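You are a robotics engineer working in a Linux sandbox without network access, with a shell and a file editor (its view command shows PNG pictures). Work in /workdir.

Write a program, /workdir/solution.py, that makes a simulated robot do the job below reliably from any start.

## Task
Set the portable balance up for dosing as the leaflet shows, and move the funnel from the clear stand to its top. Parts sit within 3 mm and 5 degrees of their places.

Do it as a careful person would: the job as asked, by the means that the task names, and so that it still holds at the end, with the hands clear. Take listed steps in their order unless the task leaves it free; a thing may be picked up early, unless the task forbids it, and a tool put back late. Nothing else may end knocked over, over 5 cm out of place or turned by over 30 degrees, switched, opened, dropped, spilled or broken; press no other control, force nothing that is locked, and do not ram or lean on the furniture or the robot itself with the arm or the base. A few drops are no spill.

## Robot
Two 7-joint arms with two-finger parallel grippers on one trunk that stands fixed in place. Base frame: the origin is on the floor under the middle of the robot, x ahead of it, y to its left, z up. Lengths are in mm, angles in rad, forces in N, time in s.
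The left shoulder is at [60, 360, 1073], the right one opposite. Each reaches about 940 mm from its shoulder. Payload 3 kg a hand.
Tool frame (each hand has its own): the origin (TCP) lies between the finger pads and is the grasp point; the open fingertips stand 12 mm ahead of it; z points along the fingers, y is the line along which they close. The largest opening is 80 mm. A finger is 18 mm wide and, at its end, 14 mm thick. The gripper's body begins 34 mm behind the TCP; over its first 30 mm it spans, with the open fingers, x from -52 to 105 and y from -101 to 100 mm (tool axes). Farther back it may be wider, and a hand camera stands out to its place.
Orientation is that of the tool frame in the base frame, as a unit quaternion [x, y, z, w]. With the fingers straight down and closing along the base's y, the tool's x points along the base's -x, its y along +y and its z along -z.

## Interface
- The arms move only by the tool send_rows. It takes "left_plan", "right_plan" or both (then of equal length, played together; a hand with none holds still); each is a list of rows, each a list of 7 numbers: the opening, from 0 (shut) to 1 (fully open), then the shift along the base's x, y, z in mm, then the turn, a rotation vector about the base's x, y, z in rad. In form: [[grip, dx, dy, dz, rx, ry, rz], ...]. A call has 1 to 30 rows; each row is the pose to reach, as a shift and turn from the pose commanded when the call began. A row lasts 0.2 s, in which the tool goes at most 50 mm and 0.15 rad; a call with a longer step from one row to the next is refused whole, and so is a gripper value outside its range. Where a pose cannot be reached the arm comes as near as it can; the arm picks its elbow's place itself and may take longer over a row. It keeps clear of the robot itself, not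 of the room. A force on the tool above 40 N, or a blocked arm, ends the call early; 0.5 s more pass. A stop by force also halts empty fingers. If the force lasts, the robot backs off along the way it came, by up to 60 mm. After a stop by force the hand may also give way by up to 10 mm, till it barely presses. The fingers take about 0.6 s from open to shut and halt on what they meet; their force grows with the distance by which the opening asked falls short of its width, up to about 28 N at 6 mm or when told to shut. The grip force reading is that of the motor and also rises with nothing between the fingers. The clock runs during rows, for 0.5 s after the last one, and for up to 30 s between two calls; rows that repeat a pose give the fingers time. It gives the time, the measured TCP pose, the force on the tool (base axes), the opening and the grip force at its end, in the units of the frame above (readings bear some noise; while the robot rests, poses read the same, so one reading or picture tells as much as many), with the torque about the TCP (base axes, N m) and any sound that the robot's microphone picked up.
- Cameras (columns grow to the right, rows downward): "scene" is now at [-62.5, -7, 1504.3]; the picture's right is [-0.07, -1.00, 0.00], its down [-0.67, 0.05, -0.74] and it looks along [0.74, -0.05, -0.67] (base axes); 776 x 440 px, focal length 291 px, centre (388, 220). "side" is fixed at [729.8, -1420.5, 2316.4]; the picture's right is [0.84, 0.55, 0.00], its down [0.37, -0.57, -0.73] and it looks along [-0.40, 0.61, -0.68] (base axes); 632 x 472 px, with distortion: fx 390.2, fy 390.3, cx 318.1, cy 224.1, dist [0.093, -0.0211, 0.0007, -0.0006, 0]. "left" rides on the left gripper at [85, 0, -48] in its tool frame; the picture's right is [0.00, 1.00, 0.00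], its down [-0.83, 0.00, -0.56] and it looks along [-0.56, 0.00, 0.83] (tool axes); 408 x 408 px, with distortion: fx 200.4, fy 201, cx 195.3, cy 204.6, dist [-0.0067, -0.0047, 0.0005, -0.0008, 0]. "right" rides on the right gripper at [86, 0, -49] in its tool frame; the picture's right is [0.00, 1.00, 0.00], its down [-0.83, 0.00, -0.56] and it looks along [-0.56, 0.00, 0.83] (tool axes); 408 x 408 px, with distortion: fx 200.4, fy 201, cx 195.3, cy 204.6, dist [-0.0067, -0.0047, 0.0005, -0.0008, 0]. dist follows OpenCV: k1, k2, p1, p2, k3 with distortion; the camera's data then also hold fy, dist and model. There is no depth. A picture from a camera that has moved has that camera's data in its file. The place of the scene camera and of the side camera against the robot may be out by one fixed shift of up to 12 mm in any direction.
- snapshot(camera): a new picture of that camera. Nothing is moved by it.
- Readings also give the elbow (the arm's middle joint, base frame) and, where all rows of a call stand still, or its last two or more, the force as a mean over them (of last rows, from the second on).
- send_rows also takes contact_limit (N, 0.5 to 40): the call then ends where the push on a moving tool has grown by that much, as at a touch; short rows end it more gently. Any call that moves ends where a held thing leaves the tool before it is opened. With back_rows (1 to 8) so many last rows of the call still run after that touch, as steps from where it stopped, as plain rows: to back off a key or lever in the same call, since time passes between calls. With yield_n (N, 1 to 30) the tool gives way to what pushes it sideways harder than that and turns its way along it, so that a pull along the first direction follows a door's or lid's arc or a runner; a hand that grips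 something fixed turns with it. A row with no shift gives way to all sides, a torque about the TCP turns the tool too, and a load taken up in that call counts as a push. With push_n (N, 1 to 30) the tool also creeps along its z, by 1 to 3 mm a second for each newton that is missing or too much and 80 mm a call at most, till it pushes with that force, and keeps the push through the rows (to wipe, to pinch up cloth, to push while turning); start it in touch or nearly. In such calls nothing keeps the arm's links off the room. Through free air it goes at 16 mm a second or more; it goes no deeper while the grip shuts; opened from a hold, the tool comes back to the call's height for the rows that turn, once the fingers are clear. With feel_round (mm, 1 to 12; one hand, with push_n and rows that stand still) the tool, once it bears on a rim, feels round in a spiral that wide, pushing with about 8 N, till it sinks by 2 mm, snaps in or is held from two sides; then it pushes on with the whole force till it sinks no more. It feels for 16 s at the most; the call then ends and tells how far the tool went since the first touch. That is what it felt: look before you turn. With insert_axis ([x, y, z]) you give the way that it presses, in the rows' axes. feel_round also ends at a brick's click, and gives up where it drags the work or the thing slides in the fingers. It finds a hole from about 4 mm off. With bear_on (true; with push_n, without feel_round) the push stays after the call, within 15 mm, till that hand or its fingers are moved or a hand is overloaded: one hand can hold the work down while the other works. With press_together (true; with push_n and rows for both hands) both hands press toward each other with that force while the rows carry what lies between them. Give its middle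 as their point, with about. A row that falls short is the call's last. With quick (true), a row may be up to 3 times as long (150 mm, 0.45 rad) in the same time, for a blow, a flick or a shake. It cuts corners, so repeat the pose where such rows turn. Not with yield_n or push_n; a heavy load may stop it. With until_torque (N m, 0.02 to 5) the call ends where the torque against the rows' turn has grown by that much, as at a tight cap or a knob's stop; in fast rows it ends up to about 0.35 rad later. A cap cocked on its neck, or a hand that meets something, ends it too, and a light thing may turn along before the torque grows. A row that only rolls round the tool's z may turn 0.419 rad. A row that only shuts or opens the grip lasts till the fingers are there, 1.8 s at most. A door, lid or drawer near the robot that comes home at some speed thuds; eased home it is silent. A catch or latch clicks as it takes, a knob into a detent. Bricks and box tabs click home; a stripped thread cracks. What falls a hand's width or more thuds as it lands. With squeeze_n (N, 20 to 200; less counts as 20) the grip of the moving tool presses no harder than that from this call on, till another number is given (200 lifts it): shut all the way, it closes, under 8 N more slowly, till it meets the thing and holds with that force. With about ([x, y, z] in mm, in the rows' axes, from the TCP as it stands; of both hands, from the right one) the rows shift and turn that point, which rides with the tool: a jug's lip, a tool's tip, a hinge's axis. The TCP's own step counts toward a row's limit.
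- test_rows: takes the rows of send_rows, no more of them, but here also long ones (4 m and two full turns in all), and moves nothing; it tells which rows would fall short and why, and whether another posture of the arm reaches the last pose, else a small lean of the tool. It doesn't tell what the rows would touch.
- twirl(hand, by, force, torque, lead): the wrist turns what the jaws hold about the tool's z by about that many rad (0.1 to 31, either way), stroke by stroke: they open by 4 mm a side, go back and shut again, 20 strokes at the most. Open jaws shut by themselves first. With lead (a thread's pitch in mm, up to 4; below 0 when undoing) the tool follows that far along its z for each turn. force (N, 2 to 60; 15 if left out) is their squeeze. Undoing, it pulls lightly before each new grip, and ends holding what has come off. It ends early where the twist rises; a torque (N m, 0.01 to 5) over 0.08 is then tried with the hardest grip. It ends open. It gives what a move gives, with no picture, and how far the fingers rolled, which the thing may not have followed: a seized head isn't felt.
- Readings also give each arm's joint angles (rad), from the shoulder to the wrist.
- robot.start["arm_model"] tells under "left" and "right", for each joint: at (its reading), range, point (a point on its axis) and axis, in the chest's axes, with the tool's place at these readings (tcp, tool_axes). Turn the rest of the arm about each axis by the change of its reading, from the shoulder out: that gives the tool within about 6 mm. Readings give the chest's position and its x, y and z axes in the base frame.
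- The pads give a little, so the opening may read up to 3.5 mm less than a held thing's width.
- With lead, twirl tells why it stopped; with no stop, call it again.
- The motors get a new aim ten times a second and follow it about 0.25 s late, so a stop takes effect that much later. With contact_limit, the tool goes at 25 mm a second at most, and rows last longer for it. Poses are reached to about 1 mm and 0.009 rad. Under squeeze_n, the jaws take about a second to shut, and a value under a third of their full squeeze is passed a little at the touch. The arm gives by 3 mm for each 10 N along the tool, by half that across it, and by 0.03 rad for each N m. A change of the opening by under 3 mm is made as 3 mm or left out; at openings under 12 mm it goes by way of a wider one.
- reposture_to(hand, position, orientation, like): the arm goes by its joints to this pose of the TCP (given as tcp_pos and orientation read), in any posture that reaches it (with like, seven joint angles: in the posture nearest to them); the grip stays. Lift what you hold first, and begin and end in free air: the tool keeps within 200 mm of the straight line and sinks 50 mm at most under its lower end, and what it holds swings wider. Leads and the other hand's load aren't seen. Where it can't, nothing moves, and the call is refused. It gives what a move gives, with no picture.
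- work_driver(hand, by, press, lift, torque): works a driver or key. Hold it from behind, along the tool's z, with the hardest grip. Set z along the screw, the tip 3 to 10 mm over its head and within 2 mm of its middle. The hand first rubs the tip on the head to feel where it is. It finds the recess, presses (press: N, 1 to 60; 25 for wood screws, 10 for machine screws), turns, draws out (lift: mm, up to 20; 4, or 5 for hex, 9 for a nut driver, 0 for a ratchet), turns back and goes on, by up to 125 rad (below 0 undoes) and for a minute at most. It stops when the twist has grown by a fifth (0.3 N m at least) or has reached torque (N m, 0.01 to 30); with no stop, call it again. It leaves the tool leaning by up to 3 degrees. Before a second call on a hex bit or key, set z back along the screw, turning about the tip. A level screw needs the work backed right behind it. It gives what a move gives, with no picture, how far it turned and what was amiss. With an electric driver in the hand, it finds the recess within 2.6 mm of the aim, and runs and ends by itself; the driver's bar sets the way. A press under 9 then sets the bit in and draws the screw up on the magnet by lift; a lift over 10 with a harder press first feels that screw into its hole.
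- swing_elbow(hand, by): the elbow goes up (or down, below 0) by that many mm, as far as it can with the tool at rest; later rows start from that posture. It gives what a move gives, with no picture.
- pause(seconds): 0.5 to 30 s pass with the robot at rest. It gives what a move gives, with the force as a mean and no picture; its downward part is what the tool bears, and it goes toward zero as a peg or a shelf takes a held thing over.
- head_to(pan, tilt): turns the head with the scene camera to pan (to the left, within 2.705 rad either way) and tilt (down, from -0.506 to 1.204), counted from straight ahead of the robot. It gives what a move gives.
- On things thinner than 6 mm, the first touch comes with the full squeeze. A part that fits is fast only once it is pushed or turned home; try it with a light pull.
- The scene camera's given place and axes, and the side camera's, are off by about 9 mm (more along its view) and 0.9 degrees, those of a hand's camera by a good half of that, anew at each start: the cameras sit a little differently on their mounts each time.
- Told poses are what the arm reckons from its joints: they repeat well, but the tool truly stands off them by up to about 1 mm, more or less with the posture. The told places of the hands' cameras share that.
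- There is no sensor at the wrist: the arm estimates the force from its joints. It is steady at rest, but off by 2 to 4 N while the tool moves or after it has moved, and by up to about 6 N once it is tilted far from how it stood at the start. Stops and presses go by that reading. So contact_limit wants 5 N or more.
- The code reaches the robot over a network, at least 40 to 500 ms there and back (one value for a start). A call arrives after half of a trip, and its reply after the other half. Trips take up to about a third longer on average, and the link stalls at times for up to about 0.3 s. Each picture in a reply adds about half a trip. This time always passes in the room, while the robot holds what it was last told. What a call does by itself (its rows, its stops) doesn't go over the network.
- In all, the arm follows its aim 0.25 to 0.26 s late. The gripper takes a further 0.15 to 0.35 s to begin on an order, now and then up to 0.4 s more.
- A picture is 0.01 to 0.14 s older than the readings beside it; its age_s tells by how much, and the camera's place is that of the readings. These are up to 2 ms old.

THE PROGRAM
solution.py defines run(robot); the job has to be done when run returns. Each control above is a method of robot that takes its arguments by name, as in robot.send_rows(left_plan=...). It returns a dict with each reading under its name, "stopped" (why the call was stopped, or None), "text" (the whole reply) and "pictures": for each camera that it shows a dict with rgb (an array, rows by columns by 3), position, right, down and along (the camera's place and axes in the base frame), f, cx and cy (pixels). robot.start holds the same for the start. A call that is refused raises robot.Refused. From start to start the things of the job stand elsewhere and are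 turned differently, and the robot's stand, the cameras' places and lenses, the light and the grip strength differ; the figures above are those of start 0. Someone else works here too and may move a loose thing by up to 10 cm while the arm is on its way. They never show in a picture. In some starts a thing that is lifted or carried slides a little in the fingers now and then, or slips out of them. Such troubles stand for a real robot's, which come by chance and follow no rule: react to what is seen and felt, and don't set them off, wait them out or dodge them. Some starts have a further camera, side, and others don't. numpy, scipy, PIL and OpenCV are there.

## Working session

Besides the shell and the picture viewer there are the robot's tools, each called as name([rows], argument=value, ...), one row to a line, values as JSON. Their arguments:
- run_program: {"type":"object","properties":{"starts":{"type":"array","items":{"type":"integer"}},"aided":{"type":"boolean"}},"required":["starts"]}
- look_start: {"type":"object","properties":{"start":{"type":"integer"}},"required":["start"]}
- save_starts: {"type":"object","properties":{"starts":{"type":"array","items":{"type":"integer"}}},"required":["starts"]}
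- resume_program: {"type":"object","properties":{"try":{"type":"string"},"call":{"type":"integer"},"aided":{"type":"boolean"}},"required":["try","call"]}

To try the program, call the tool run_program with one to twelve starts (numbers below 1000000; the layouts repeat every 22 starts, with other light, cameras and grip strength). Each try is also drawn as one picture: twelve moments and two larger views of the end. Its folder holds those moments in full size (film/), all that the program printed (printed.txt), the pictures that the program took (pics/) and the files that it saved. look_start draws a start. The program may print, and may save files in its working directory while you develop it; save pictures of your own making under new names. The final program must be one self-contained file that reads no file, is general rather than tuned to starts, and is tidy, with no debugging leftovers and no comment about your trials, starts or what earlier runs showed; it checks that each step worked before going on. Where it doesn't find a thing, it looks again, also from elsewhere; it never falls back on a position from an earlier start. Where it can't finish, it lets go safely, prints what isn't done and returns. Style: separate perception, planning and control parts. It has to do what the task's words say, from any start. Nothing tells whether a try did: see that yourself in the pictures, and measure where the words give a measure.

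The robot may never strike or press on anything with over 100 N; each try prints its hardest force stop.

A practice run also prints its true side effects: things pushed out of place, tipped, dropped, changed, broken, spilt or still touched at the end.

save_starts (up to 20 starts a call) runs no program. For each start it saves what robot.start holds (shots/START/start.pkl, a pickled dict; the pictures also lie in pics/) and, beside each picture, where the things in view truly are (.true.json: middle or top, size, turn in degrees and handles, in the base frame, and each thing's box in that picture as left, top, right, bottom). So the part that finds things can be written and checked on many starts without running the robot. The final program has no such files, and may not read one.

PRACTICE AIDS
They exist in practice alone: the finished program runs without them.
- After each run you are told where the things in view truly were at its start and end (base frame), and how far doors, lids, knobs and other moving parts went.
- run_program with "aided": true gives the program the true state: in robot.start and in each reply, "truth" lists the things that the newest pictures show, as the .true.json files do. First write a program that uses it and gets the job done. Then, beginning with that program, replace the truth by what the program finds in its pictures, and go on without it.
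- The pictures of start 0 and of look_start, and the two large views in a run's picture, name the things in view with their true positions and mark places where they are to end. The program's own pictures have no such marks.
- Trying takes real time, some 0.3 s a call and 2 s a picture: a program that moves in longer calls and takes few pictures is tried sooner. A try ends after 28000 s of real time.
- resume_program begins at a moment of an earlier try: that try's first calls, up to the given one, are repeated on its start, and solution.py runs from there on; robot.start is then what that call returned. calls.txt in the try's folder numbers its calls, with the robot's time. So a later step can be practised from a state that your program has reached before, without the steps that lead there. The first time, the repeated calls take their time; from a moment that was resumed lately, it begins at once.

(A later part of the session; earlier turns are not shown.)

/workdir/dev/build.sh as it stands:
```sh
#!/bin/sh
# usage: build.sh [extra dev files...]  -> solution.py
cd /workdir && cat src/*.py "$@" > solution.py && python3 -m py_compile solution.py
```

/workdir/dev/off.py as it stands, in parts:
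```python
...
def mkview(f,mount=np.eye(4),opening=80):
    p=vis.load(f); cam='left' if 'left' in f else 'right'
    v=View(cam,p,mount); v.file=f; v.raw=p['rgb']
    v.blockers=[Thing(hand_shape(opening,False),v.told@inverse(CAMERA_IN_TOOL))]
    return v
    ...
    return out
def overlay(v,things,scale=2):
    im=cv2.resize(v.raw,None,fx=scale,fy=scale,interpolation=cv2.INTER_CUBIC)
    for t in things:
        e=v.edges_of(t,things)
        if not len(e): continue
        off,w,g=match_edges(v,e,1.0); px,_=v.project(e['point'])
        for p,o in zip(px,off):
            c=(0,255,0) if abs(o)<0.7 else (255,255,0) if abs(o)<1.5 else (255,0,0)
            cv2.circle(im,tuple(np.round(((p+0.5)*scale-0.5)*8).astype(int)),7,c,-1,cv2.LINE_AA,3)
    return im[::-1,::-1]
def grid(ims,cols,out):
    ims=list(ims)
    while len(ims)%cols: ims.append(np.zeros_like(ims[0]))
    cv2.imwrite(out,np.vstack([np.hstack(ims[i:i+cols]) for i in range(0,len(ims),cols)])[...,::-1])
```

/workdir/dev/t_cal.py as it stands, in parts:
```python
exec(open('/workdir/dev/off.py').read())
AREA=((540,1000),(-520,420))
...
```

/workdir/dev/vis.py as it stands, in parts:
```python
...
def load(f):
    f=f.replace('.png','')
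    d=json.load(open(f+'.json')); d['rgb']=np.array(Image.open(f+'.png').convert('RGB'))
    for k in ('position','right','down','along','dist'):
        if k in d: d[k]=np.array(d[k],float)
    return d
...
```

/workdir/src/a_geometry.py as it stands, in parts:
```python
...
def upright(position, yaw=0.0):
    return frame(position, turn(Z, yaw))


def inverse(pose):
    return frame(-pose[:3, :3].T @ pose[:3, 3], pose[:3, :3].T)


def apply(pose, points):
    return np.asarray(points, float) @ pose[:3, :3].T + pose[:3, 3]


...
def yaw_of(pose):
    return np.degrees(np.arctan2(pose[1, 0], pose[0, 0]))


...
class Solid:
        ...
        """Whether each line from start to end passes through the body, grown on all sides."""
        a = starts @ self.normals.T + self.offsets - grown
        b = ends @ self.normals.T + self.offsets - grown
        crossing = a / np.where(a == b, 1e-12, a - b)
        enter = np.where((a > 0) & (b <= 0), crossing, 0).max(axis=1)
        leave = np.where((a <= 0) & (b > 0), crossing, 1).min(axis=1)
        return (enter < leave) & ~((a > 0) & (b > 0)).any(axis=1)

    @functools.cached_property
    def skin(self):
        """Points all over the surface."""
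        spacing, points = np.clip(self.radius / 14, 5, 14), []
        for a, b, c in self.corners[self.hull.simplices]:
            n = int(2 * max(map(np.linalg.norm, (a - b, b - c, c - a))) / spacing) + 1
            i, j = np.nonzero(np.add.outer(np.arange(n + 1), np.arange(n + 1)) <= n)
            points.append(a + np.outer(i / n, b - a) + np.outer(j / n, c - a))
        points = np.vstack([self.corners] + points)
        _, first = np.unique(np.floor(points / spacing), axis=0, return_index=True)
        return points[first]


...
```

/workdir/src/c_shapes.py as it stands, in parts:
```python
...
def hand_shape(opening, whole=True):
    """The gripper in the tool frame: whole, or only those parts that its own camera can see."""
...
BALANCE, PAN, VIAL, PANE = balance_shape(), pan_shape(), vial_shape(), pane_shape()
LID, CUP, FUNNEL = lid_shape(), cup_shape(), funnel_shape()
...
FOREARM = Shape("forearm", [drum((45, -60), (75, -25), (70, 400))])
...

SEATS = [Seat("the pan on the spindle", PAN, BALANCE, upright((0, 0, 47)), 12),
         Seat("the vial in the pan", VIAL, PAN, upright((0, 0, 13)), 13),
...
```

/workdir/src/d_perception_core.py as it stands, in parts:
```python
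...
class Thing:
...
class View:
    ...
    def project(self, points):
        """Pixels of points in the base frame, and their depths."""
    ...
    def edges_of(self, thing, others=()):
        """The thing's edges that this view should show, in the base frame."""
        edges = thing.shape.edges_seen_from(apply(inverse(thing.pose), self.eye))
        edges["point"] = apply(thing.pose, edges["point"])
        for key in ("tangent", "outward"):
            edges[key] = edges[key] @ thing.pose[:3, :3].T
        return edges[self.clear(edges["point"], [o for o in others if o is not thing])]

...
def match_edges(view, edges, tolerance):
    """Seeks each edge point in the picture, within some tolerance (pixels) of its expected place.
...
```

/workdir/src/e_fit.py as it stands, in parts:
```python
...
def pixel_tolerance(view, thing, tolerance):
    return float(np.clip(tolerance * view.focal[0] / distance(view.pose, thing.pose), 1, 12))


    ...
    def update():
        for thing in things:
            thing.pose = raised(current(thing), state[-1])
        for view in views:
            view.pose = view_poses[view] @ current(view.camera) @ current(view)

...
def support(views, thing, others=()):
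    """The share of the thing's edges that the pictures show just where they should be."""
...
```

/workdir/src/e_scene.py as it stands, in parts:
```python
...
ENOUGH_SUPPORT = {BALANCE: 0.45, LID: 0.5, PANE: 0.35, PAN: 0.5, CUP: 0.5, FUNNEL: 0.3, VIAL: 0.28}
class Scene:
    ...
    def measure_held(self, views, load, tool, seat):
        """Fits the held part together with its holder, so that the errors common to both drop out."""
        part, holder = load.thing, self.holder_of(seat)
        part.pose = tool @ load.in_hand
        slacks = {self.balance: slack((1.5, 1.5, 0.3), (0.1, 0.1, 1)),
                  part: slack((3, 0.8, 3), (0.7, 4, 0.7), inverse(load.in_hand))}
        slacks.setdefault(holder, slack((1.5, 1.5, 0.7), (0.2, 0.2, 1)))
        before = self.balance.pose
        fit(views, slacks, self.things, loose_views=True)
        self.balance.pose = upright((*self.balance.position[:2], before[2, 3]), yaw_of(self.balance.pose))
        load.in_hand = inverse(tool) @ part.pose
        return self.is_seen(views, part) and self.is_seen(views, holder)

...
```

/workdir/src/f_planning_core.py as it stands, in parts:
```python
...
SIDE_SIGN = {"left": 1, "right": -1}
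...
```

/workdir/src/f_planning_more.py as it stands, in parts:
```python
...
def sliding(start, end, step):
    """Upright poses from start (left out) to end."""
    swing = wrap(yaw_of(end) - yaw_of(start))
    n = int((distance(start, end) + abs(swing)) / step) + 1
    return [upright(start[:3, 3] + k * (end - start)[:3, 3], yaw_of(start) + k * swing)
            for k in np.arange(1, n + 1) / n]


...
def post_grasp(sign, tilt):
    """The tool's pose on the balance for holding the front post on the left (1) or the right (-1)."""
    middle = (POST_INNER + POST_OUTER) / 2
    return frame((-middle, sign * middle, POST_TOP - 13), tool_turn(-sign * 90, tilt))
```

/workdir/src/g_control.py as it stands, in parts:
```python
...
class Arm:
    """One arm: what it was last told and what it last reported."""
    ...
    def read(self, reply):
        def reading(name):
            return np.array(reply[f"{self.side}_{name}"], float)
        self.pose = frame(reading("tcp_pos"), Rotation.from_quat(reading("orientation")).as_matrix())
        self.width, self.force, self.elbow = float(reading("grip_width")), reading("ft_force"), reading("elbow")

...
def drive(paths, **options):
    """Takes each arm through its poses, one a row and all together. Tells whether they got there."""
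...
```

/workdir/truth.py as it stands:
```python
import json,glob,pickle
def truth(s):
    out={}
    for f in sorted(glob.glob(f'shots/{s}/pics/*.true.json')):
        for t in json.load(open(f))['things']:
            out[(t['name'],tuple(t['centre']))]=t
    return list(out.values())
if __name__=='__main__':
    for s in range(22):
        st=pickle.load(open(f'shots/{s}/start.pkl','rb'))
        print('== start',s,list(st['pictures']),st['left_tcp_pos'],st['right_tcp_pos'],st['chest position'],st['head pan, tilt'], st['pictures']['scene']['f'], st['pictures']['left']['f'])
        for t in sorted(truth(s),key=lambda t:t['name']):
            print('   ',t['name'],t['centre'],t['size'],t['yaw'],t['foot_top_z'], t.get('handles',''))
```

```bash
cd /workdir; ls runs/010_start1; cat /tmp/p2; grep -v '^[0-9] \|^1[0-9] \|^2[0-5] ' runs/010_start1/log.txt | cut -c1-260 | head -90
```

```text
calls.txt
events.pkl
film
film.png
log.txt
pics
printed.txt
solution.py
12 B[-33.  28.]18/28 paR0.4(-12>18,5,-0) viR1.2(-7>18,10,-1) paL3.4(34>-73,35,-14) paL3.4(34>18,35,-14) paL0.6(34>-73,5,-0) paL0.7(34>17,5,-12) liL1.3(-13>-13,25,-1) cuR4.1(36>2,15,-1) fuR0.2(6>2,10,-1) 5s
13 B[-33.  28.]18/28 paR0.3(4>18,5,-0) viR1.2(-5>18,5,-0) paL3.4(4>-73,35,-14) paL3.4(4>18,35,-14) paL0.6(4>-73,5,-0) paL0.1(4>17,5,-0) liL0.8(-13>-13,20,-1) cuR4.1(27>2,15,-1) fuR0.2(-3>2,10,-1) 4s
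14 B[-33.  28.]18/28 paR0.4(-5>18,5,-0) viR1.2(-3>18,10,-1) paL3.4(-27>-73,35,-14) paL3.2(-27>18,30,-14) paL0.6(-27>-73,5,-0) paL0.2(-27>17,5,-0) liL4.1(-189>-148,-35,2) cuR4.1(-37>2,15,-1) fuR0.2(-7>2,10,-1) 6s
15 B[-33.  28.]18/28 paR0.3(3>18,5,-0) viR1.2(2>18,5,-0) paL3.4(34>-73,35,-14) paL3.6(34>18,35,-14) paL0.6(34>-73,5,-0) paL0.3(34>17,5,-0) liL3.0(-5>18,25,-1) cuR4.1(5>2,15,-1) fuR0.2(5>2,10,-1) 5s
16 B[-33.  28.]18/28 paR0.5(-37>18,5,-0) viR1.2(0>18,5,-0) paL3.3(-24>-73,35,-14) paL3.7(-24>18,30,-14) paL0.6(-24>-73,5,-0) paL0.2(-24>17,5,-0) liL0.6(41>-28,15,-1) cuR4.0(-9>2,15,-1) fuR0.2(6>2,10,-1) 4s
17 B[-40.  15.]15/27 paR0.4(47>15,5,-0) viR1.1(4>15,5,-0) paL3.5(7>-75,35,-14) paL2.7(7>15,35,-14) paL0.5(7>-75,5,-0) paL0.1(7>15,5,-0) liL4.0(-194>-165,-35,2) cuR4.1(35>-0,15,-1) fuR0.2(5>-0,10,-1) 6s
18 B[-33.  28.]18/28 paR0.3(0>18,5,-0) viR1.2(-6>18,5,-0) paL3.5(-23>-73,35,-14) paL3.4(-23>18,35,-14) paL0.6(-23>-73,5,-0) paL0.2(-23>17,5,-0) liL4.9(-194>-148,-40,2) FAIL the cup in the lid's collar fuR0.2(-5>2,10,-1) 6s
19 B[-33.  28.]18/28 paR0.4(8>18,5,-0) viR1.2(2>18,5,-0) paL3.6(13>-72,30,-14) paL3.4(13>18,35,-14) paL1.1(-167>-73,10,-1) paL1.0(13>-163,-15,1) liL1.4(-15>18,25,-1) cuR4.1(-23>2,15,-1) fuR0.3(-8>2,10,-1) 5s
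20 B[-43.   0.]15/24 paR0.2(-28>15,-0,0) viR1.0(5>15,-0,0) paL3.8(-4>-75,35,-14) paL3.7(-4>15,35,-14) paL0.5(-4>-75,5,-0) paL0.1(-4>15,5,-0) liL0.6(-41>-30,15,-1) FAIL the cup in the lid's collar fuR1.0(9>-0,25,-1) 5s
21 B[-33.  28.]18/28 paR0.3(-1>18,5,-0) viR1.2(-5>18,5,-0) paL3.4(15>-73,35,-14) paL3.4(15>18,35,-14) paL0.5(15>-73,5,-0) paL0.1(15>17,5,-0) liL11.9(-174>-148,-50,6) cuR4.1(-34>2,15,-1) fuR0.2(-4>2,10,-1) 6s
26    rows r 26 [-240.  -124.4   59.5] g80  -> [ 499.7 -330.2 1024.9] f [1.8 0.8 0.2] w 80.0 t 39.2 q7 -0.01
26 is_seen balance True (809.4 -51.1 725.8 y-0.2 l0.0) 0.82 [0.1s]
26 is_seen lid True (879.3 201.9 725.8 y-1.4 l0.0) 0.90 TRUE [879.0, 203.0, 740.0] err [ 0.3 -1.1  0.3] yaw -91.0 tilt 0 [0.1s]
26 is_seen pane True (694.6 198.5 733.8 y15.0 l0.0) 0.56 TRUE [695.0, 199.0, 782.0] err [-0.4 -0.5  0.8] yaw 15.0 tilt 0 [0.0s]
26 is_seen pane True (684.8 237.3 733.8 y15.0 l0.0) 0.60 TRUE [684.0, 237.0, 782.0] err [0.8 0.3 0.8] yaw 15.0 tilt 0 [0.0s]
26 is_seen pane True (705.6 159.8 733.8 y15.1 l0.0) 0.57 TRUE [705.0, 160.0, 782.0] err [ 0.6 -0.2  0.8] yaw 15.0 tilt 0 [0.0s]
26 is_seen pane True (715.8 121.3 733.8 y15.0 l0.0) 0.52 TRUE [716.0, 122.0, 782.0] err [-0.2 -0.7  0.8] yaw 15.0 tilt 0 [0.0s]
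26 is_seen pan True (614.3 -124.5 725.8 y0.0 l0.0) 0.87 TRUE [615.0, -124.0, 738.0] err [-0.7 -0.5  0.8] yaw -93.0 tilt 0 [0.1s]
26 is_seen cup True (869.5 -247.0 789.8 y-0.0 l0.0) 0.90 TRUE [870.0, -246.0, 810.0] err [-0.5 -1.   0.8] yaw -120.0 tilt 0 [0.1s]
26 is_seen balance True (809.4 -51.1 725.7 y-0.2 l0.0) 0.82 [0.1s]
26 is_seen lid True (879.3 201.9 725.8 y-1.4 l0.0) 0.90 TRUE [879.0, 203.0, 740.0] err [ 0.3 -1.1  0.3] yaw -91.0 tilt 0 [0.1s]
26 is_seen pane True (694.7 198.4 733.7 y15.0 l0.0) 0.56 TRUE [695.0, 199.0, 782.0] err [-0.3 -0.6  0.7] yaw 15.0 tilt 0 [0.0s]
26 is_seen pane True (684.7 237.2 733.7 y15.0 l0.0) 0.60 TRUE [684.0, 237.0, 782.0] err [0.7 0.2 0.7] yaw 15.0 tilt 0 [0.0s]
26 is_seen pane True (705.5 159.8 733.7 y15.0 l0.0) 0.57 TRUE [705.0, 160.0, 782.0] err [ 0.5 -0.2  0.7] yaw 15.0 tilt 0 [0.0s]
26 is_seen pane True (715.8 121.3 733.7 y15.0 l0.0) 0.52 TRUE [716.0, 122.0, 782.0] err [-0.2 -0.7  0.7] yaw 15.0 tilt 0 [0.0s]
26 is_seen pan True (614.3 -124.5 725.7 y0.0 l0.0) 0.87 TRUE [615.0, -124.0, 738.0] err [-0.7 -0.5  0.7] yaw -93.0 tilt 0 [0.1s]
26 is_seen cup True (869.5 -247.0 789.7 y-0.0 l0.0) 0.90 TRUE [870.0, -246.0, 810.0] err [-0.5 -1.   0.7] yaw -120.0 tilt 0 [0.1s]
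26 calibrate 725.7 [array([ 1.9,  6.2, -7.4,  0.2,  0.2,  0. ]), array([ 1.2,  2.3,  3.4,  0.1,  0.3, -0.4])] [9.2s]
26 seek balance True ['(809.4 -51.1 725.7 y-0.2 l0.0)0.82'] [5.2s]
26 seek lid True ['(879.3 201.9 725.7 y-1.4 l0.0)0.90'] [2.9s]
26 seek pane True ['(684.7 237.2 733.7 y15.0 l0.0)0.60', '(705.5 159.8 733.7 y15.0 l0.0)0.57', '(694.7 198.4 733.7 y15.0 l0.0)0.56', '(715.8 121.3 733.7 y15.0 l0.0)0.52'] [2.6s]
26 seek pan True ['(614.3 -124.5 725.7 y0.0 l0.0)0.87'] [1.7s]
26 seek cup True ['(869.5 -247.0 789.7 y-0.0 l0.0)0.90'] [1.8s]
26 seek funnel True ['(833.6 -307.4 749.7 y-0.0 l0.0)0.70'] [1.5s]
26 seek vial True ['(633.3 -288.9 725.7 y0.0 l0.0)0.44'] [1.5s]
26 plan_balance_move (776.5 -23.4 725.7 y17.3 l0.0) 28 [0.9s]
27    rows l 2 [0.  0.  0.7] g80  -> [ 500.   330.5 1025.4] f [-0.8 -0.1 -0.3] w 80.0 t 67.4 q7 -0.01
28    rows r 2 [0.  0.  0.7] g80  -> [ 499.7 -329.9 1025.8] f [ 1.9  0.5 -0.1] w 80.0 t 68.4 q7 -0.01
29    rows l 14 [ 253.5 -324.7 -107. ] g36  -> [753.6   5.1 918.6] f [-1.   1.4 -1.2] w 35.5 t 71.9 q7 -1.06
30    rows r 14 [ 253.   222.9 -107. ] g36  -> [ 752.7 -106.7  918. ] f [ 0.9 -1.2  0.6] w 35.6 t 75.5 q7 -1.21
32 is_seen balance True (809.6 -50.5 725.7 y-0.1 l0.0) 0.67 0.60 TRUE [780.0, -50.0, 798.0] err [-0.4 -0.4  0.7] yaw -90.0 tilt 0 [0.0s]
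33    rows l 4 [  0.    0.5 -30. ] g36  -> [753.4   6.2 889.4] f [-0.5 -0.4 -0.9] w 35.5 t 77.6 q7 -1.07
33    rows r 4 [  0.3   0.5 -30. ] g36  -> [ 753.3 -105.9  888.9] f [ 1.6 -0.9  0.2] w 35.6 t 77.6 q7 -1.21
34    rows l 8 [  0.   0. -30.] g36 {'contact_limit': 7.0} -> [753.7   6.1 859.1] f [ 0.2  0.  -0.2] w 35.5 t 79.9 q7 -1.07
34    rows r 8 [  0.   0. -30.] g36 {'contact_limit': 7.0} -> [ 753.7 -106.2  859.2] f [ 1.6 -0.5  1.4] w 35.6 t 79.9 q7 -1.21
35    rows l 5 [0. 0. 0.] g0  -> [753.8   6.3 858.8] f [ 0.5  0.7 -1.1] w 14.0 t 82.0 q7 -1.07
35    rows r 5 [0. 0. 0.] g0  -> [ 753.9 -106.4  859.4] f [ 2.4 -0.4  2. ] w 14.0 t 82.0 q7 -1.22
36    rows l 21 [-47.4   7.7   0. ] g0  -> [707.8  13.9 858.6] f [ 9.3 -1.  -0.6] w 14.0 t 86.9 q7 -0.74
36    rows r 21 [-13.8  12.8   0. ] g0  -> [740.2 -93.9 859. ] f [ 1.5 -2.5  0. ] w 14.0 t 86.9 q7 -1.46
37    rows l 5 [0. 0. 0.] g36  -> [707.7  13.9 858.6] f [ 2.3  0.1 -0.5] w 36.0 t 89.2 q7 -0.74
37    rows r 5 [0. 0. 0.] g36  -> [739.6 -93.2 858.9] f [ 2.4 -1.   0.1] w 36.0 t 89.2 q7 -1.47
38    rows l 6 [ 0.  0. 60.] g36  -> [706.1  13.8 918. ] f [-1.4 -0.1 -1. ] w 36.0 t 91.1 q7 -0.74
38    rows r 6 [ 0.  0. 60.] g36  -> [739.6 -94.2 918.1] f [ 2.6 -2.  -0.9] w 36.0 t 91.1 q7 -1.46
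40 is_seen balance True (776.8 -24.3 725.7 y16.8 l0.0) 0.61 0.70 TRUE [749.0, -33.0, 798.0] err [-0.9  0.1  0.7] yaw -73.0 tilt 0 [0.1s]
41    rows l 11 [-206.2  316.5  107. ] g36  -> [ 499.7  330.4 1025.6] f [ 0.5 -0.8 -1.1] w 36.0 t 94.7 q7 0.00
42    rows r 16 [-239.5 -236.2  107. ] g36  -> [ 500.  -330.1 1026. ] f [1.3 0.5 1.3] w 36.0 t 98.6 q7 -0.03
42 choose_transfer the pan on the spindle right cost 0.3 grasp [-0.3  0.  28.2] pick [0. 5. 0.] spare 207 place [16.8  5.  -0. ] spare 29 [0.6s]
42 plan_view [655.3 138.3 910.9] [-53.2  35.7   0. ] [0.4s]
43    rows l 10 [ 155.3 -191.7 -114.9] g80  -> [655.2 138.4 910.9] f [-0.7  2.4 -2.9] w 79.9 t 102.3 q7 -1.31
44    rows r 8 [ 114.   205.5 -122.3] g52  -> [ 614.  -124.2  903.9] f [ 1.6 -2.2 -0.6] w 52.0 t 104.6 q7 0.64
45 is_seen pan True (613.7 -123.6 725.7 y0.0 l0.0) 0.83 TRUE [615.0, -124.0, 738.0] err [-1.3  0.4  0.7] yaw -93.0 tilt 0 [0.0s]
46    rows r 11 [  -0.6    0.9 -129. ] g52  -> [ 612.8 -122.9  774.7] f [ 0.6  1.  -1.2] w 52.0 t 107.8 q7 0.79
47 is_seen pan True (613.9 -123.9 725.8 y-0.0 l0.0) 0.62 TRUE [615.0, -124.0, 738.0] err [-1.1  0.1  0.8] yaw -93.0 tilt 0 [0.0s]
48    rows r 2 [ 0.8 -1.  -0.2] g52  -> [ 614.  -123.8  774.6] f [ 0.3  1.8 -0.6] w 52.0 t 109.1 q7 0.79
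49    rows r 2 [-0.4 -0.1 -0.1] g52  -> [ 614.  -124.5  774.9] f [ 1.   1.4 -0.7] w 52.0 t 110.1 q7 0.78
50    rows r 3 [-0.4  0.6 -0.4] g52  -> [ 613.7 -123.8  773.6] f [ 1.1  0.1 -0.3] w 52.0 t 111.4 q7 0.80
51    rows r 8 [  0.    0.  -20.5] g52 {'contact_limit': 7.0} -> [ 613.2 -123.   753.4] f [1.6 0.4 0.3] w 52.0 t 113.7 q7 0.81
52 is_seen pan True (613.9 -123.7 725.8 y-0.0 l0.0) 0.56 TRUE [615.0, -124.0, 738.0] err [-1.1  0.3  0.8] yaw -93.0 tilt 0 [0.0s]
53    rows r 3 [0. 0. 0.] g0  -> [ 613.3 -123.1  753.7] f [1.4 0.2 0.4] w 32.9 t 115.6 q7 0.81
54    rows r 8 [ 0.  0. 30.] g0  -> [ 613.  -123.4  783.5] f [ 0.9 -0.3 -3.3] w 32.9 t 117.8 q7 0.78
55    rows r 9 [  0.    0.  134.9] g0  -> [ 613.1 -123.7  918.7] f [ 0.8 -1.5  0.3] w 32.9 t 120.3 q7 0.64
56    rows r 12 [162.7  99.7   0.3] g0  -> [775.9 -23.7 918.9] f [ 1.  -1.  -0.4] w 32.9 t 123.5 q7 0.33
57    rows r 11 [   0.    0. -100.] g0  -> [775.9 -23.7 818.3] f [ 0.9 -1.2 -0.6] w 32.9 t 126.4 q7 0.35
59 is_seen pan True (777.2 -23.2 790.5 y16.9 l1.3) 0.69 0.64 TRUE [778.0, -23.0, 803.0] err [-1.1 -0.3  0.5] yaw -76.0 tilt 0 [0.0s]
59 is_seen balance True (776.1 -24.2 725.7 y16.7 l0.0) 0.63 0.67 TRUE [749.0, -33.0, 798.0] err [-1.6  0.2  0.7] yaw -73.0 tilt 0 [0.0s]
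59 measure_held pan True off seat [ 1.3  0.7 17.8 -0.1 -1.3 -0. ] [0.1s]
60    rows r 4 [-0.5 -0.9  0.3] g0  -> [775.3 -25.  819.1] f [ 1.  -0.9 -2.2] w 32.9 t 128.4 q7 0.33
61    rows r 3 [ 0.1  0.4 -0.5] g0  -> [775.4 -24.6 818.7] f [ 1.5 -1.7 -2.3] w 32.9 t 129.7 q7 0.34
62    rows r 2 [ 0.   0.  -0.1] g0  -> [775.5 -24.4 818.5] f [ 1.7 -2.  -2.5] w 32.9 t 130.8 q7 0.33
64 is_seen pan True (776.0 -23.9 790.4 y16.9 l0.3) 0.74 0.63 TRUE [777.0, -24.0, 803.0] err [-1.   0.1  0.4] yaw -76.0 tilt 2 [0.0s]
64 is_seen balance True (776.1 -24.1 725.7 y16.7 l0.0) 0.63 0.67 TRUE [749.0, -33.0, 798.0] err [-1.7  0.3  0.7] yaw -73.0 tilt 0 [0.0s]
64 measure_held pan True off seat [-0.   0.2 17.7 -0.1  0.3 -0. ] [0.1s]
65    rows r 12 [  0.   0. -14.] g0 {'contact_limit': 7.0} -> [775.7 -24.6 803.7] f [ 4.  -1.3 -1.2] w 32.9 t 134.4 q7 0.33
66    rows r 4 [ 0.   0.  -3.2] g0 {'contact_limit': 10} -> [776.1 -24.7 803. ] f [ 3.7 -1.4  1.7] w 32.9 t 135.9 q7 0.33
67    rows r 3 [0. 0. 0.] g52  -> [776.  -24.7 800.7] f [ 3.8 -1.3 -0.8] w 51.9 t 137.6 q7 0.33
68    rows r 8 [ 0.   0.  45.5] g52  -> [775.7 -24.9 846.9] f [ 2.4 -1.7 -1.2] w 51.9 t 139.8 q7 0.33
70 is_seen pan True (776.9 -24.1 774.5 y16.9 l0.7) 0.66 0.70 TRUE [778.0, -24.0, 787.0] err [-1.2 -0.3  0.5] yaw -76.0 tilt 0 [0.0s]
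70 measure_seated the pan on the spindle [1.8 0.7] [ 0.6 -0.3  1.7  0.4 -0.5  0. ] [0.2s]
71    rows r 5 [ 0.   0.  58.8] g52  -> [775.3 -24.2 905.5] f [ 2.9 -1.  -0.4] w 51.9 t 142.2 q7 0.32
71 choose_transfer the vial in the pan right cost 1.1 grasp [-0.3  0.  32.7] pick [0. 5. 0.] spare 233 place [16.9  5.5  0.4] spare 33 [0.6s]
71 plan_view [655.6 138.5 926.6] [-53.3  35.7   0. ] [0.5s]
72    rows l 2 [ 0.3  0.3 15.7] g80  -> [655.  138.2 926.5] f [-1.3  0.8 -3.3] w 79.9 t 144.3 q7 -1.28
73    rows r 9 [-142.8 -264.1   -1.6] g44  -> [ 632.7 -288.7  903.8] f [ 1.  -0.6  1. ] w 43.9 t 146.8 q7 0.31
74 is_seen vial True (633.0 -287.8 725.7 y0.0 l0.0) 0.43 TRUE [635.0, -288.0, 753.0] err [-2.   0.2  1.2] yaw -89.0 tilt 0 [0.0s]
75    rows r 9 [ -0.3   1.1 -98. ] g44  -> [ 633.1 -287.5  805.7] f [-0.3 -0.9 -0.1] w 43.9 t 149.5 q7 0.44
76 is_seen vial False (633.2 -287.9 725.7 y0.0 l0.0) 0.22 TRUE [635.0, -288.0, 753.0] err [-1.8  0.1  1.2] yaw -89.0 tilt 0 [0.0s]
77    rows r 8 [  0.   0. 100.] g44  -> [ 632.2 -287.6  905.5] f [ 1.9 -0.7 -0.2] w 43.9 t 152.0 q7 0.31
78 seek vial True ['(632.7 -287.7 725.7 y0.0 l0.0)0.45'] [0.2s]
78 choose_transfer the vial in the pan right cost 1.1 grasp [-0.3  0.  32.7] pick [ 0.  5. -0.] spare 234 place [16.9  5.5  0.4] spare 33 [0.5s]
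78 plan_view [614.1 104.4 987.4] [-38.3  23.7  -0. ] [0.4s]
```

```bash
cd /workdir && cat >> dev/off.py <<'E'
SHAPES={s.name:s for s in (BALANCE,PAN,VIAL,PANE,LID,CUP,FUNNEL,FOREARM)}
def events(d): return pickle.load(open(d+'/events.pkl','rb'))
def revive(d,e):
    views=[]
    for n,cam,pose,told,bl in e['views']:
        v=mkview(f'{d}/pics/{n:03d}_{cam}.png',e['mounts'][cam]); v.pose=pose; v.n=n
        v.blockers=[Thing(hand_shape(*k) if nm=='hand' else SHAPES[nm],p) for nm,k,p in bl]; views.append(v)
    return views,[Thing(SHAPES[nm],p) for nm,p in e['things']]
def zoom(v,things,size=330,half=None,show=None):
    t=things[0]; im=overlay(v,things,3,show if show is not None else things[:1])[::-1,::-1]; c=apply(t.pose,t.shape.height/2*Z)
    px,d=v.project(c[None]); half=half or 0.8*np.ptp(t.shape.corners,axis=0).max()
    s=size/(2*half*v.focal[0]/d[0]*3); s=max(s,size/1224); c0=px[0]*3+1
    out=cv2.warpAffine(np.ascontiguousarray(im),np.array([[-s,0,size/2+s*c0[0]],[0,-s,size/2+s*c0[1]]]),(size,size),flags=cv2.INTER_AREA)
    cv2.putText(out,'%s %s %.2f'%(v.n,t.shape.name,support([v],t,things)),(3,14),0,0.5,(255,0,255),1)
    return out
E
python3 - <<'E'
s=open('/workdir/dev/off.py').read()
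s=s.replace("def overlay(v,things,scale=2):","def overlay(v,things,scale=2,show=None):").replace("    for t in things:\n        e=v.edges_of(t,things)","    for t in (things if show is None else show):\n        e=v.edges_of(t,things)").replace("off,w,g=match_edges(v,e,1.0); px,_=v.project(e['point'])","tol=pixel_tolerance(v,t,0.7); off,w,g=match_edges(v,e,tol); off=off/tol; px,_=v.project(e['point'])").replace(",7,c,-1",",12,c,-1")
open('/workdir/dev/off.py','w').write(s)
E
cat > dev/ev.py <<'E'
"""usage: ev.py rundir n[:shape] ...  -> v/a.png"""
exec(open('/workdir/dev/off.py').read())
ims=[]
for a in sys.argv[1:]:
    if '/' in a: d=a; EV=events(d); continue
    n,*nm=a.split(':')
    es=[e for e in EV if e['n']==int(n) and (not nm or e['things'][0][0]==nm[0])]
    views,things=revive(d,es[0]); ims+=[zoom(v,things) for v in views[:4]]
grid(ims,min(4,len(ims)),'/workdir/v/a.png')
E
python3 dev/ev.py runs/010_start1 47 52 59:pan 59:balance 74 76
```

```text
Traceback (most recent call last):
  File "/workdir/dev/ev.py", line 8, in <module>
    views,things=revive(d,es[0]); ims+=[zoom(v,things) for v in views[:4]]
                 ~~~~~~^^^^^^^^^
  File "<string>", line 41, in revive
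  File "<string>", line 8, in mkview
  File "/workdir/dev/vis.py", line 5, in load
    d=json.load(open(f+'.json')); d['rgb']=np.array(Image.open(f+'.png').convert('RGB'))
                ~~~~^^^^^^^^^^^
FileNotFoundError: [Errno 2] No such file or directory: 'runs/010_start1/pics/047_right.json'
```

View /workdir/v/a.png

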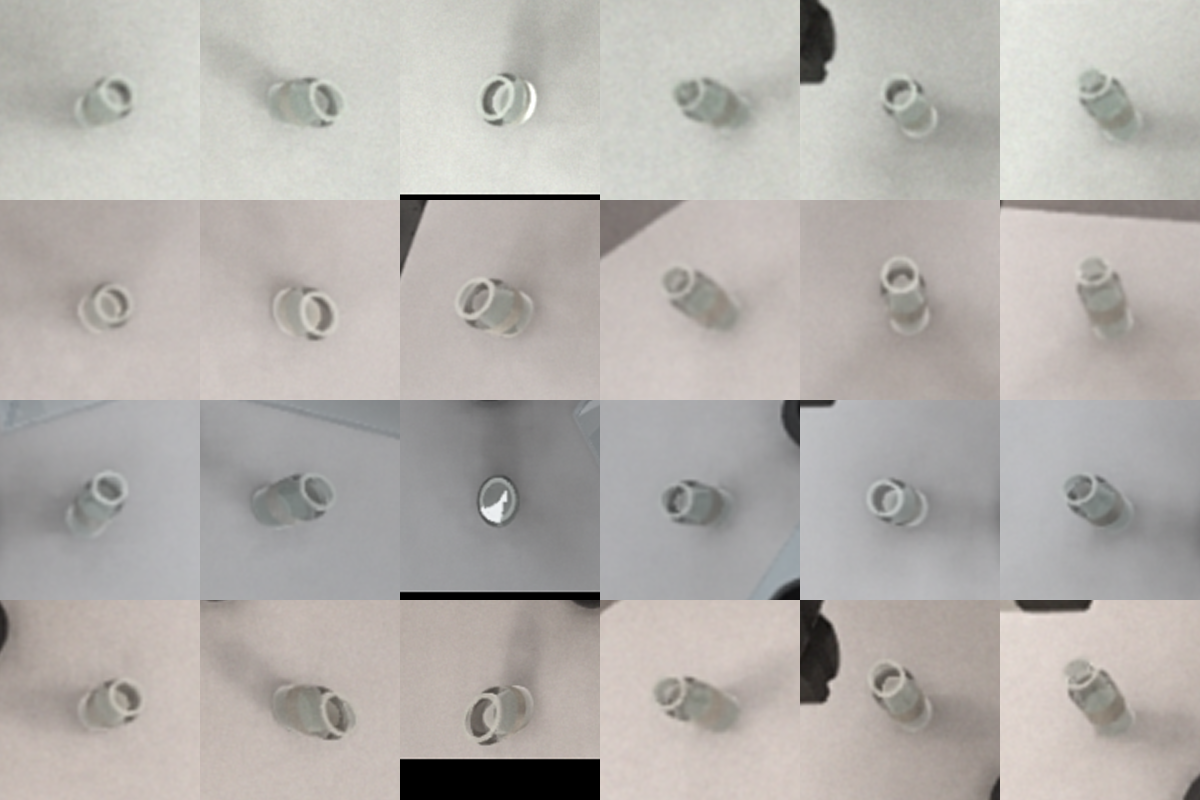

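```bash
cd /workdir && ls runs/010_start1/pics | grep png | tr '\n' ' '; sed -n '44,48p' runs/010_start1/calls.txt; cat runs/010_start1/pics/0[45]*right.json | head -c 600
```

```text
000_left.png 000_right.png 000_scene.png 000_side.png 002_left.png 004_left.png 007_left.png 009_left.png 012_left.png 014_left.png 018_right.png 020_right.png 023_right.png 025_right.png 028_right.png 030_right.png 039_left.png 040_right.png 049_left.png 050_right.png 057_right.png 060_right.png 066_right.png 073_right.png 074_left.png 079_right.png 080_left.png 086_right.png 087_left.png 092_right.png 094_right.png 097_right.png 100_right.png 102_right.png 105_right.png 108_right.png 110_right.png 113_right.png 116_right.png 118_right.png 120_right.png 44 104.6 s send_rows
45 104.8 s snapshot
46 107.8 s send_rows
47 107.9 s snapshot
48 109.1 s send_rows
{"position": [750.9, -202.3, 943.4], "right": [-1.0, 0.0051, -0.0041], "down": [0.0002, 0.6531, 0.7573], "along": [0.0066, 0.7573, -0.6531], "f": 200.4, "cx": 195.3, "cy": 204.6, "fy": 201.0, "dist": [-0.0067, -0.0047, 0.0005, -0.0008, 0], "model": "radial", "age_s": 0.038}{"position": [766.7, -184.7, 943.7], "right": [-0.9546, -0.2982, -0.0012], "down": [-0.1963, 0.6256, 0.7551], "along": [-0.2244, 0.7209, -0.6557], "f": 200.4, "cx": 195.3, "cy": 204.6, "fy": 201.0, "dist": [-0.0067, -0.0047, 0.0005, -0.0008, 0], "model": "radial", "age_s": 0.028}{"position": [522.6, -123.6, 944.4], "right": 
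```

```bash
cd /workdir && python3 - <<'E'
s=open('/workdir/dev/off.py').read()
s=s.replace("def revive(d,e):","""@functools.cache
def picfiles(d):
    ns=[int(l.split()[0]) for l in open(d+'/calls.txt') if 'snapshot' in l]
    fs=sorted((f for f in glob.glob(d+'/pics/*.png') if '/000_' not in f),key=lambda f:int(f.split('/')[-1].split('_')[0]))
    return dict(zip(ns,fs))
def revive(d,e):""").replace("mkview(f'{d}/pics/{n:03d}_{cam}.png',","mkview(picfiles(d)[n],")
open('/workdir/dev/off.py','w').write(s)
E
python3 dev/ev.py runs/010_start1 47 52 59:pan 59:balance 74 76
```

```text
(no output)
```

View /workdir/v/a.png

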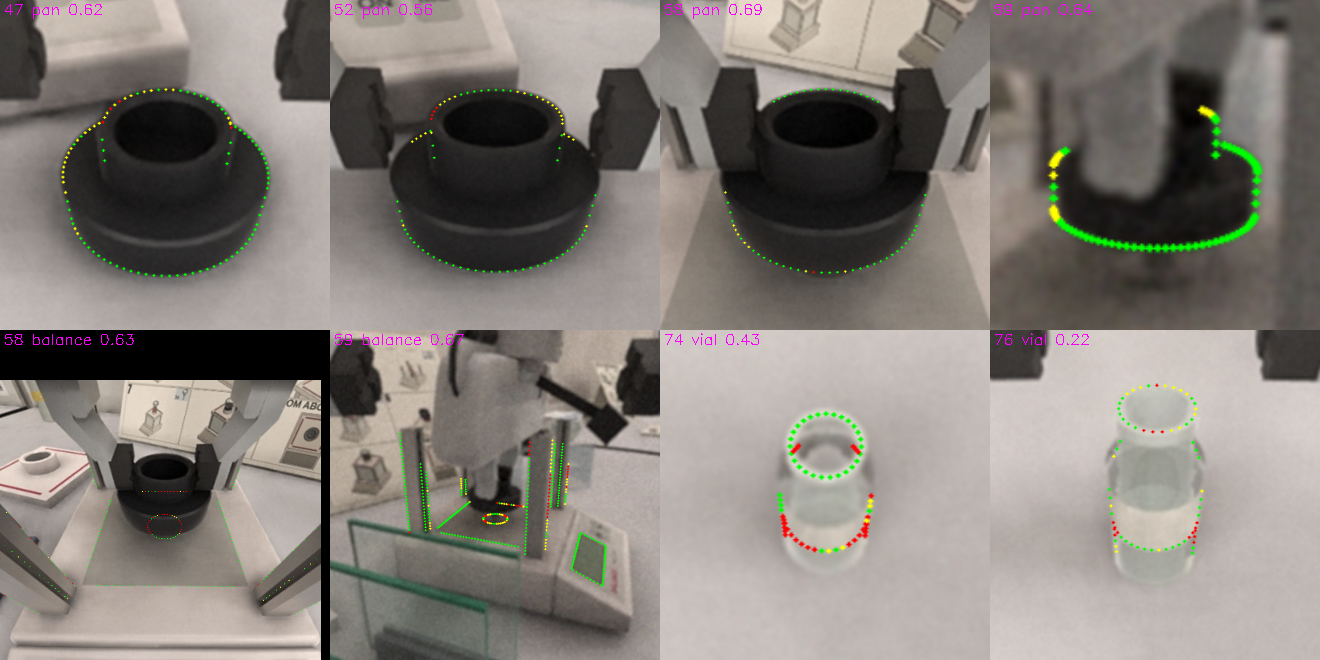

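```bash
cd /workdir && sed -i 's/Seat("the pan on the spindle", PAN, BALANCE, upright((0, 0, 47)), 12)/Seat("the pan on the spindle", PAN, BALANCE, upright((0, 0, 49)), 10)/' src/c_shapes.py && sed -i 's/slack((3, 0.8, 3), (0.7, 4, 0.7), inverse/slack((3, 0.8, 3), (0.3, 1.0, 0.3), inverse/' src/e_scene.py && cat > dev/lax.py <<'E'
ENOUGH_SUPPORT.update({BALANCE: 0.3, LID: 0.3, PANE: 0.2, PAN: 0.3, CUP: 0.3, FUNNEL: 0.1, VIAL: 0.1})
E
dev/build.sh dev/lax.py dev/trace.py
```

```text
(no output)
```

run_program(starts=[1], aided=true)

```text
start 1: the program ran to its end; ended at 90 s after 40 calls; force stops 1, the hardest at 40 N; side effects: none; picture: runs/011_start1/film.png
truly, at the start (base frame, mm): black vial pan middle [615.0, -124.0, 738.0], turned -93.0 degrees; dosing vial middle [635.0, -288.0, 753.0], turned -89.0 degrees; glass pane middle [684.0, 237.0, 782.0], turned 15.0 degrees; glass pane middle [695.0, 199.0, 782.0], turned 15.0 degrees; glass pane middle [705.0, 160.0, 782.0], turned 15.0 degrees; glass pane middle [716.0, 122.0, 782.0], turned 15.0 degrees; shield lid middle [879.0, 203.0, 740.0], turned -91.0 degrees; black funnel cup middle [870.0, -246.0, 810.0], turned -120.0 degrees; powder funnel middle [835.0, -306.0, 795.0], turned -120.0 degrees; pane rack middle [700.0, 180.0, 739.0], turned -75.0 degrees; clear stand middle [852.0, -277.0, 767.0], turned -120.0 degrees; portable balance middle [780.0, -50.0, 798.0], turned -90.0 degrees
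truly, at the end (base frame, mm): black vial pan middle [615.0, -124.0, 738.0], turned -93.0 degrees; dosing vial middle [635.0, -288.0, 753.0], turned -89.0 degrees; glass pane middle [684.0, 237.0, 782.0], turned 15.0 degrees; glass pane middle [695.0, 199.0, 782.0], turned 15.0 degrees; glass pane middle [705.0, 160.0, 782.0], turned 15.0 degrees; glass pane middle [716.0, 122.0, 782.0], turned 15.0 degrees; shield lid middle [879.0, 203.0, 740.0], turned -91.0 degrees; black funnel cup middle [870.0, -246.0, 810.0], turned -120.0 degrees; powder funnel middle [835.0, -306.0, 795.0], turned -120.0 degrees; portable balance middle [777.0, -48.0, 798.0], turned -88.0 degrees; clear stand middle [852.0, -277.0, 767.0], turned -120.0 degrees; pane rack middle [700.0, 180.0, 739.0], turned -75.0 degrees; leaflet middle [1113.0, -57.0, 858.0], turned -100.0 degrees
Stopped: the balance did not follow the hands
```

```bash
cd /workdir && grep -v '^[0-9] \|^1[0-9] \|^2[0-6] ' runs/011_start1/log.txt | cut -c1-330 | head -40
```

```text
27    rows l 2 [0.  0.  0.7] g80  -> [ 500.1  330.7 1025.2] f [ 0.4 -0.2  0.4] w 80.0 t 69.8 q7 -0.01
28    rows r 2 [0.  0.  0.7] g80  -> [ 499.9 -329.9 1025.5] f [ 1.7  0.2 -0.8] w 80.0 t 70.9 q7 -0.01
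29    rows l 14 [ 253.5 -324.7 -107. ] g36  -> [754.    5.7 919.2] f [-0.5  0.1 -1.9] w 35.5 t 74.5 q7 -1.06
30    rows r 14 [ 253.1  222.9 -107. ] g36  -> [ 753.2 -106.8  918.7] f [ 1.6 -1.   2.7] w 35.6 t 78.0 q7 -1.21
32 is_seen balance True (809.5 -50.5 725.7 y0.0 l0.0) 0.59 0.62 TRUE [780.0, -50.0, 798.0] err [-0.5 -0.5  0.7] yaw -90.0 tilt 0 [0.0s]
33    rows l 4 [ -0.2   0.4 -30. ] g36  -> [753.6   6.5 888.4] f [0.1 0.1 0.6] w 35.5 t 80.1 q7 -1.07
33    rows r 4 [  0.3   0.4 -30. ] g36  -> [ 752.8 -106.4  888.5] f [0.7 1.  3.6] w 35.6 t 80.1 q7 -1.21
34    rows l 8 [  0.   0. -30.] g36 {'contact_limit': 7.0} -> [753.1   6.  858.9] f [ 0.   0.8 -0.1] w 35.5 t 82.4 q7 -1.07
34    rows r 8 [  0.   0. -30.] g36 {'contact_limit': 7.0} -> [ 753.8 -106.8  858.8] f [ 0.7 -0.9  2. ] w 35.6 t 82.4 q7 -1.21
35    rows l 5 [0. 0. 0.] g0  -> [753.4   6.8 859.1] f [1.3 2.  0.4] w 14.0 t 84.5 q7 -1.07
35    rows r 5 [0. 0. 0.] g0  -> [ 753.8 -106.9  858.8] f [ 0.3 -1.8  1.7] w 14.0 t 84.5 q7 -1.22
36    rows l 20 [-47.1   7.8   0. ] g0  -> [748.6   7.7 858.9] f [-0.1  2.2  0.3] w 14.0 t 85.8 q7 -1.03 STOP stopped in row 4 (left hand): the force on the tool passed its limit at 40 N (the readings are from after the stop); the commanded pose is now the measured one
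36    rows r 20 [-13.8  12.9   0. ] g0  -> [ 752.7 -105.4  858.6] f [ 2.6 -1.8  1.6] w 14.0 t 85.8 q7 -1.25 STOP stopped in row 4 (left hand): the force on the tool passed its limit at 40 N (the readings are from after the stop); the commanded pose is now the measured one
36    TEXT left joints allow a turn about the tool's z of: [2.793, -3.491] | right joints allow a turn about the tool's z of: [3.665, -2.618] | stops so far: 1, the hardest at 40 N | stopped in row 4 (left hand): the force on the tool passed its limit at 40 N (the readings are from after the stop); the commanded pose is now the 
37    rows l 5 [0. 0. 0.] g36  -> [748.5   7.7 858.9] f [-0.3  0.7 -0.8] w 36.0 t 87.7 q7 -1.03
37    rows r 5 [0. 0. 0.] g36  -> [ 752.7 -105.5  858.7] f [ 1.8 -1.2  1.5] w 36.0 t 87.7 q7 -1.25
38    rows l 6 [ 0.  0. 60.] g36  -> [748.9   7.3 919.8] f [ 0.1  1.4 -0.4] w 36.0 t 89.5 q7 -1.02
38    rows r 6 [ 0.  0. 60.] g36  -> [ 752.1 -106.   919.1] f [ 1.6 -1.6 -1.2] w 36.0 t 89.5 q7 -1.24
40 is_seen balance False (775.4 -25.3 725.7 y15.6 l0.0) 0.15 0.08 TRUE [777.0, -48.0, 798.0] err [-30.5  14.6   0.7] yaw -88.0 tilt 0 [0.0s]
40 TROUBLE the balance did not follow the hands
```

```bash
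cd /workdir && cat > dev/x_slide.py <<'E'
def run(robot):
    np.set_printoptions(precision=1,suppress=True,linewidth=200)
    arms=[Arm(robot,s) for s in SIDE_SIGN]
    grasps={a:post_grasp(a.reach.sign,15) for a in arms}
    home=upright((809.5,-50.5,725.7),0); goal=upright((776.5,-23.4,725.7),17.3)
    last=[None]; orig=robot.send_rows
    class R:
        def send_rows(s,**k): last[0]=orig(**k); return last[0]
    for a in arms: a.robot=R()
    cur=home
    for name,ops,step in (('firm',(0,0),3),('firm slow',(0,0),1.5),('light',(12,12),3),('mixed',(0,15.5),3),('cage',(15.5,15.5),3)):
        for a in arms: a.opening=24
        drive({a:[a.aim]*3 for a in arms})
        for a,o in zip(arms,ops): a.opening=o
        drive({a:[a.aim]*4 for a in arms})
        for end in (goal,home):
            for _ in range(5):
                steps=sliding(cur,end,step)
                ok=drive({a:[s@g for s in steps] for a,g in grasps.items()},contact_limit=25)
                print(name,ok,last[0]['stopped'] and last[0]['stopped'][:110],*[(a.pose[:3,3].round().tolist(),a.force.tolist(),a.width) for a in arms])
                if ok: cur=end; break
                p=arms[0].pose@inverse(grasps[arms[0]]); cur=upright((*p[:2,3],725.7),yaw_of(p))
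E
dev/build.sh dev/x_slide.py
```

```text
(no output)
```

resume_program(try="011_start1", call=34)

```text
start 1: the program ran to its end; ended at 164 s after 33 calls; force stops 8, the hardest at 40 N; side effects: dose balance is still touched; picture: runs/012_start1/film.png
truly, at the start (base frame, mm): black vial pan middle [615.0, -124.0, 738.0], turned -93.0 degrees; dosing vial middle [635.0, -288.0, 753.0], turned -89.0 degrees; glass pane middle [684.0, 237.0, 782.0], turned 15.0 degrees; glass pane middle [695.0, 199.0, 782.0], turned 15.0 degrees; glass pane middle [705.0, 160.0, 782.0], turned 15.0 degrees; glass pane middle [716.0, 122.0, 782.0], turned 15.0 degrees; shield lid middle [879.0, 203.0, 740.0], turned -91.0 degrees; black funnel cup middle [870.0, -246.0, 810.0], turned -120.0 degrees; powder funnel middle [835.0, -306.0, 795.0], turned -120.0 degrees; pane rack middle [700.0, 180.0, 739.0], turned -75.0 degrees; clear stand middle [852.0, -277.0, 767.0], turned -120.0 degrees; portable balance middle [780.0, -50.0, 798.0], turned -90.0 degrees
truly, at the end (base frame, mm): black vial pan middle [615.0, -124.0, 738.0], turned -93.0 degrees; dosing vial middle [635.0, -288.0, 753.0], turned -89.0 degrees; glass pane middle [684.0, 237.0, 782.0], turned 15.0 degrees; glass pane middle [695.0, 199.0, 782.0], turned 15.0 degrees; glass pane middle [705.0, 160.0, 782.0], turned 15.0 degrees; glass pane middle [716.0, 122.0, 782.0], turned 15.0 degrees; shield lid middle [879.0, 203.0, 740.0], turned -91.0 degrees; black funnel cup middle [870.0, -246.0, 810.0], turned -120.0 degrees; powder funnel middle [835.0, -306.0, 795.0], turned -120.0 degrees; portable balance middle [757.0, -26.0, 798.0], turned -76.0 degrees; clear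 stand middle [852.0, -277.0, 767.0], turned -120.0 degrees; pane rack middle [700.0, 180.0, 739.0], turned -75.0 degrees; leaflet middle [1113.0, -57.0, 858.0], turned -100.0 degrees
, 14.0) ([740.0, -93.0, 858.0], [7.4, 0.7, 1.1], 14.0)
firm slow False stopped in row 8 (right hand): the force on the tool passed its limit at 40 N (the readings are from after the ([712.0, 14.0, 858.0], [2.5, -1.4, -0.4], 14.0) ([741.0, -95.0, 858.0], [1.5, -2.8, 3.6], 14.0)
firm slow False stopped in row 6 (left hand): the force on the tool passed its limit at 40 N (the readings are from after the  ([715.0, 14.0, 858.0], [-1.7, 1.0, -0.6], 14.0) ([742.0, -95.0, 858.0], [2.1, -0.8, 1.2], 14.0)
firm slow False stopped in row 4 (left hand): the force on the tool changed by as much as was asked; the commanded pose now li ([717.0, 15.0, 858.0], [-3.6, 3.0, 0.3], 14.0) ([742.0, -95.0, 858.0], [1.3, -0.9, 1.1], 14.0)
firm slow False stopped in row 9 (left hand): the force on the tool changed by as much as was asked; the commanded pose now li ([724.0, 14.0, 858.0], [-4.5, 4.9, 0.4], 14.0) ([744.0, -97.0, 858.0], [0.5, -1.6, 0.7], 14.0)
firm slow False stopped in row 10 (left hand): the force on the tool passed its limit at 40 N (the readings are from after the ([732.0, 12.0, 858.0], [0.3, 0.8, -0.3], 14.0) ([745.0, -100.0, 858.0], [-0.4, -0.7, 1.2], 14.0)
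light True None ([708.0, 15.0, 859.0], [5.6, -0.2, -1.1], 14.2) ([740.0, -94.0, 858.0], [1.2, -4.3, 0.6], 14.1)
light True None ([752.0, 8.0, 858.0], [-9.3, 4.7, -0.6], 14.0) ([753.0, -105.0, 858.0], [1.1, 3.1, -1.1], 14.0)
mixed True None ([708.0, 15.0, 858.0], [5.4, -0.5, -3.4], 14.0) ([740.0, -93.0, 858.0], [3.4, -1.3, -2.0], 16.1)
mixed False stopped in row 5 (left hand): the force on the tool changed by as much as was asked; the commanded pose now li ([712.0, 15.0, 858.0], [1.0, 1.9, -0.2], 14.0) ([742.0, -96.0, 859.0], [2.9, -1.5, -1.2], 16.0)
mixed False stopped in row 8 (left hand): the force on the tool changed by as much as was asked; the commanded pose now li ([725.0, 13.0, 858.0], [3.4, 3.4, -0.8], 14.0) ([745.0, -98.0, 859.0], [1.9, -1.1, -0.8], 16.0)
mixed True None ([752.0, 6.0, 859.0], [-4.3, 9.3, -0.8], 14.0) ([752.0, -107.0, 859.0], [0.2, 0.6, 0.7], 16.2)
cage False None ([709.0, 14.0, 863.0], [10.4, 1.3, 0.4], 17.1) ([739.0, -94.0, 858.0], [4.2, -1.3, 1.0], 15.4)
cage True None ([707.0, 15.0, 860.0], [12.6, 1.3, 3.0], 17.4) ([740.0, -94.0, 858.0], [1.7, -1.4, 1.4], 15.2)
cage False None ([748.0, 2.0, 857.0], [-1.0, -3.7, 0.5], 16.1) ([750.0, -106.0, 858.0], [-9.4, 1.2, 1.5], 16.2)
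cage True None ([751.0, 2.0, 858.0], [-4.6, -7.2, 0.2], 16.4) ([753.0, -107.0, 859.0], [1.1, -0.5, -0.7], 15.2)
```

```bash
cd /workdir && python3 - <<'E'
s=open('dev/x_slide.py').read()
s=s.replace("(('firm',(0,0),3),('firm slow',(0,0),1.5),('light',(12,12),3),('mixed',(0,15.5),3),('cage',(15.5,15.5),3))","(('12',(12,12),3),('12',(12,12),3),('12',(12,12),3),('12 fast',(12,12),5),('12 slow',(12,12),1.5),('11',(11,11),3),('11',(11,11),3),('13',(13,13),3),('13',(13,13),3))")
s=s.replace("last[0]['stopped'][:110],*[(a.pose[:3,3].round().tolist(),a.force.tolist(),a.width) for a in arms])","last[0]['stopped'][11:75],*[((a.pose-end@grasps[a])[:3,3].round().astype(int).tolist(),round(np.linalg.norm(a.force)),a.width,last[0][a.side+'_finger_force']) for a in arms])")
open('dev/x_slide.py','w').write(s)
E
dev/build.sh dev/x_slide.py
```

```text
(no output)
```

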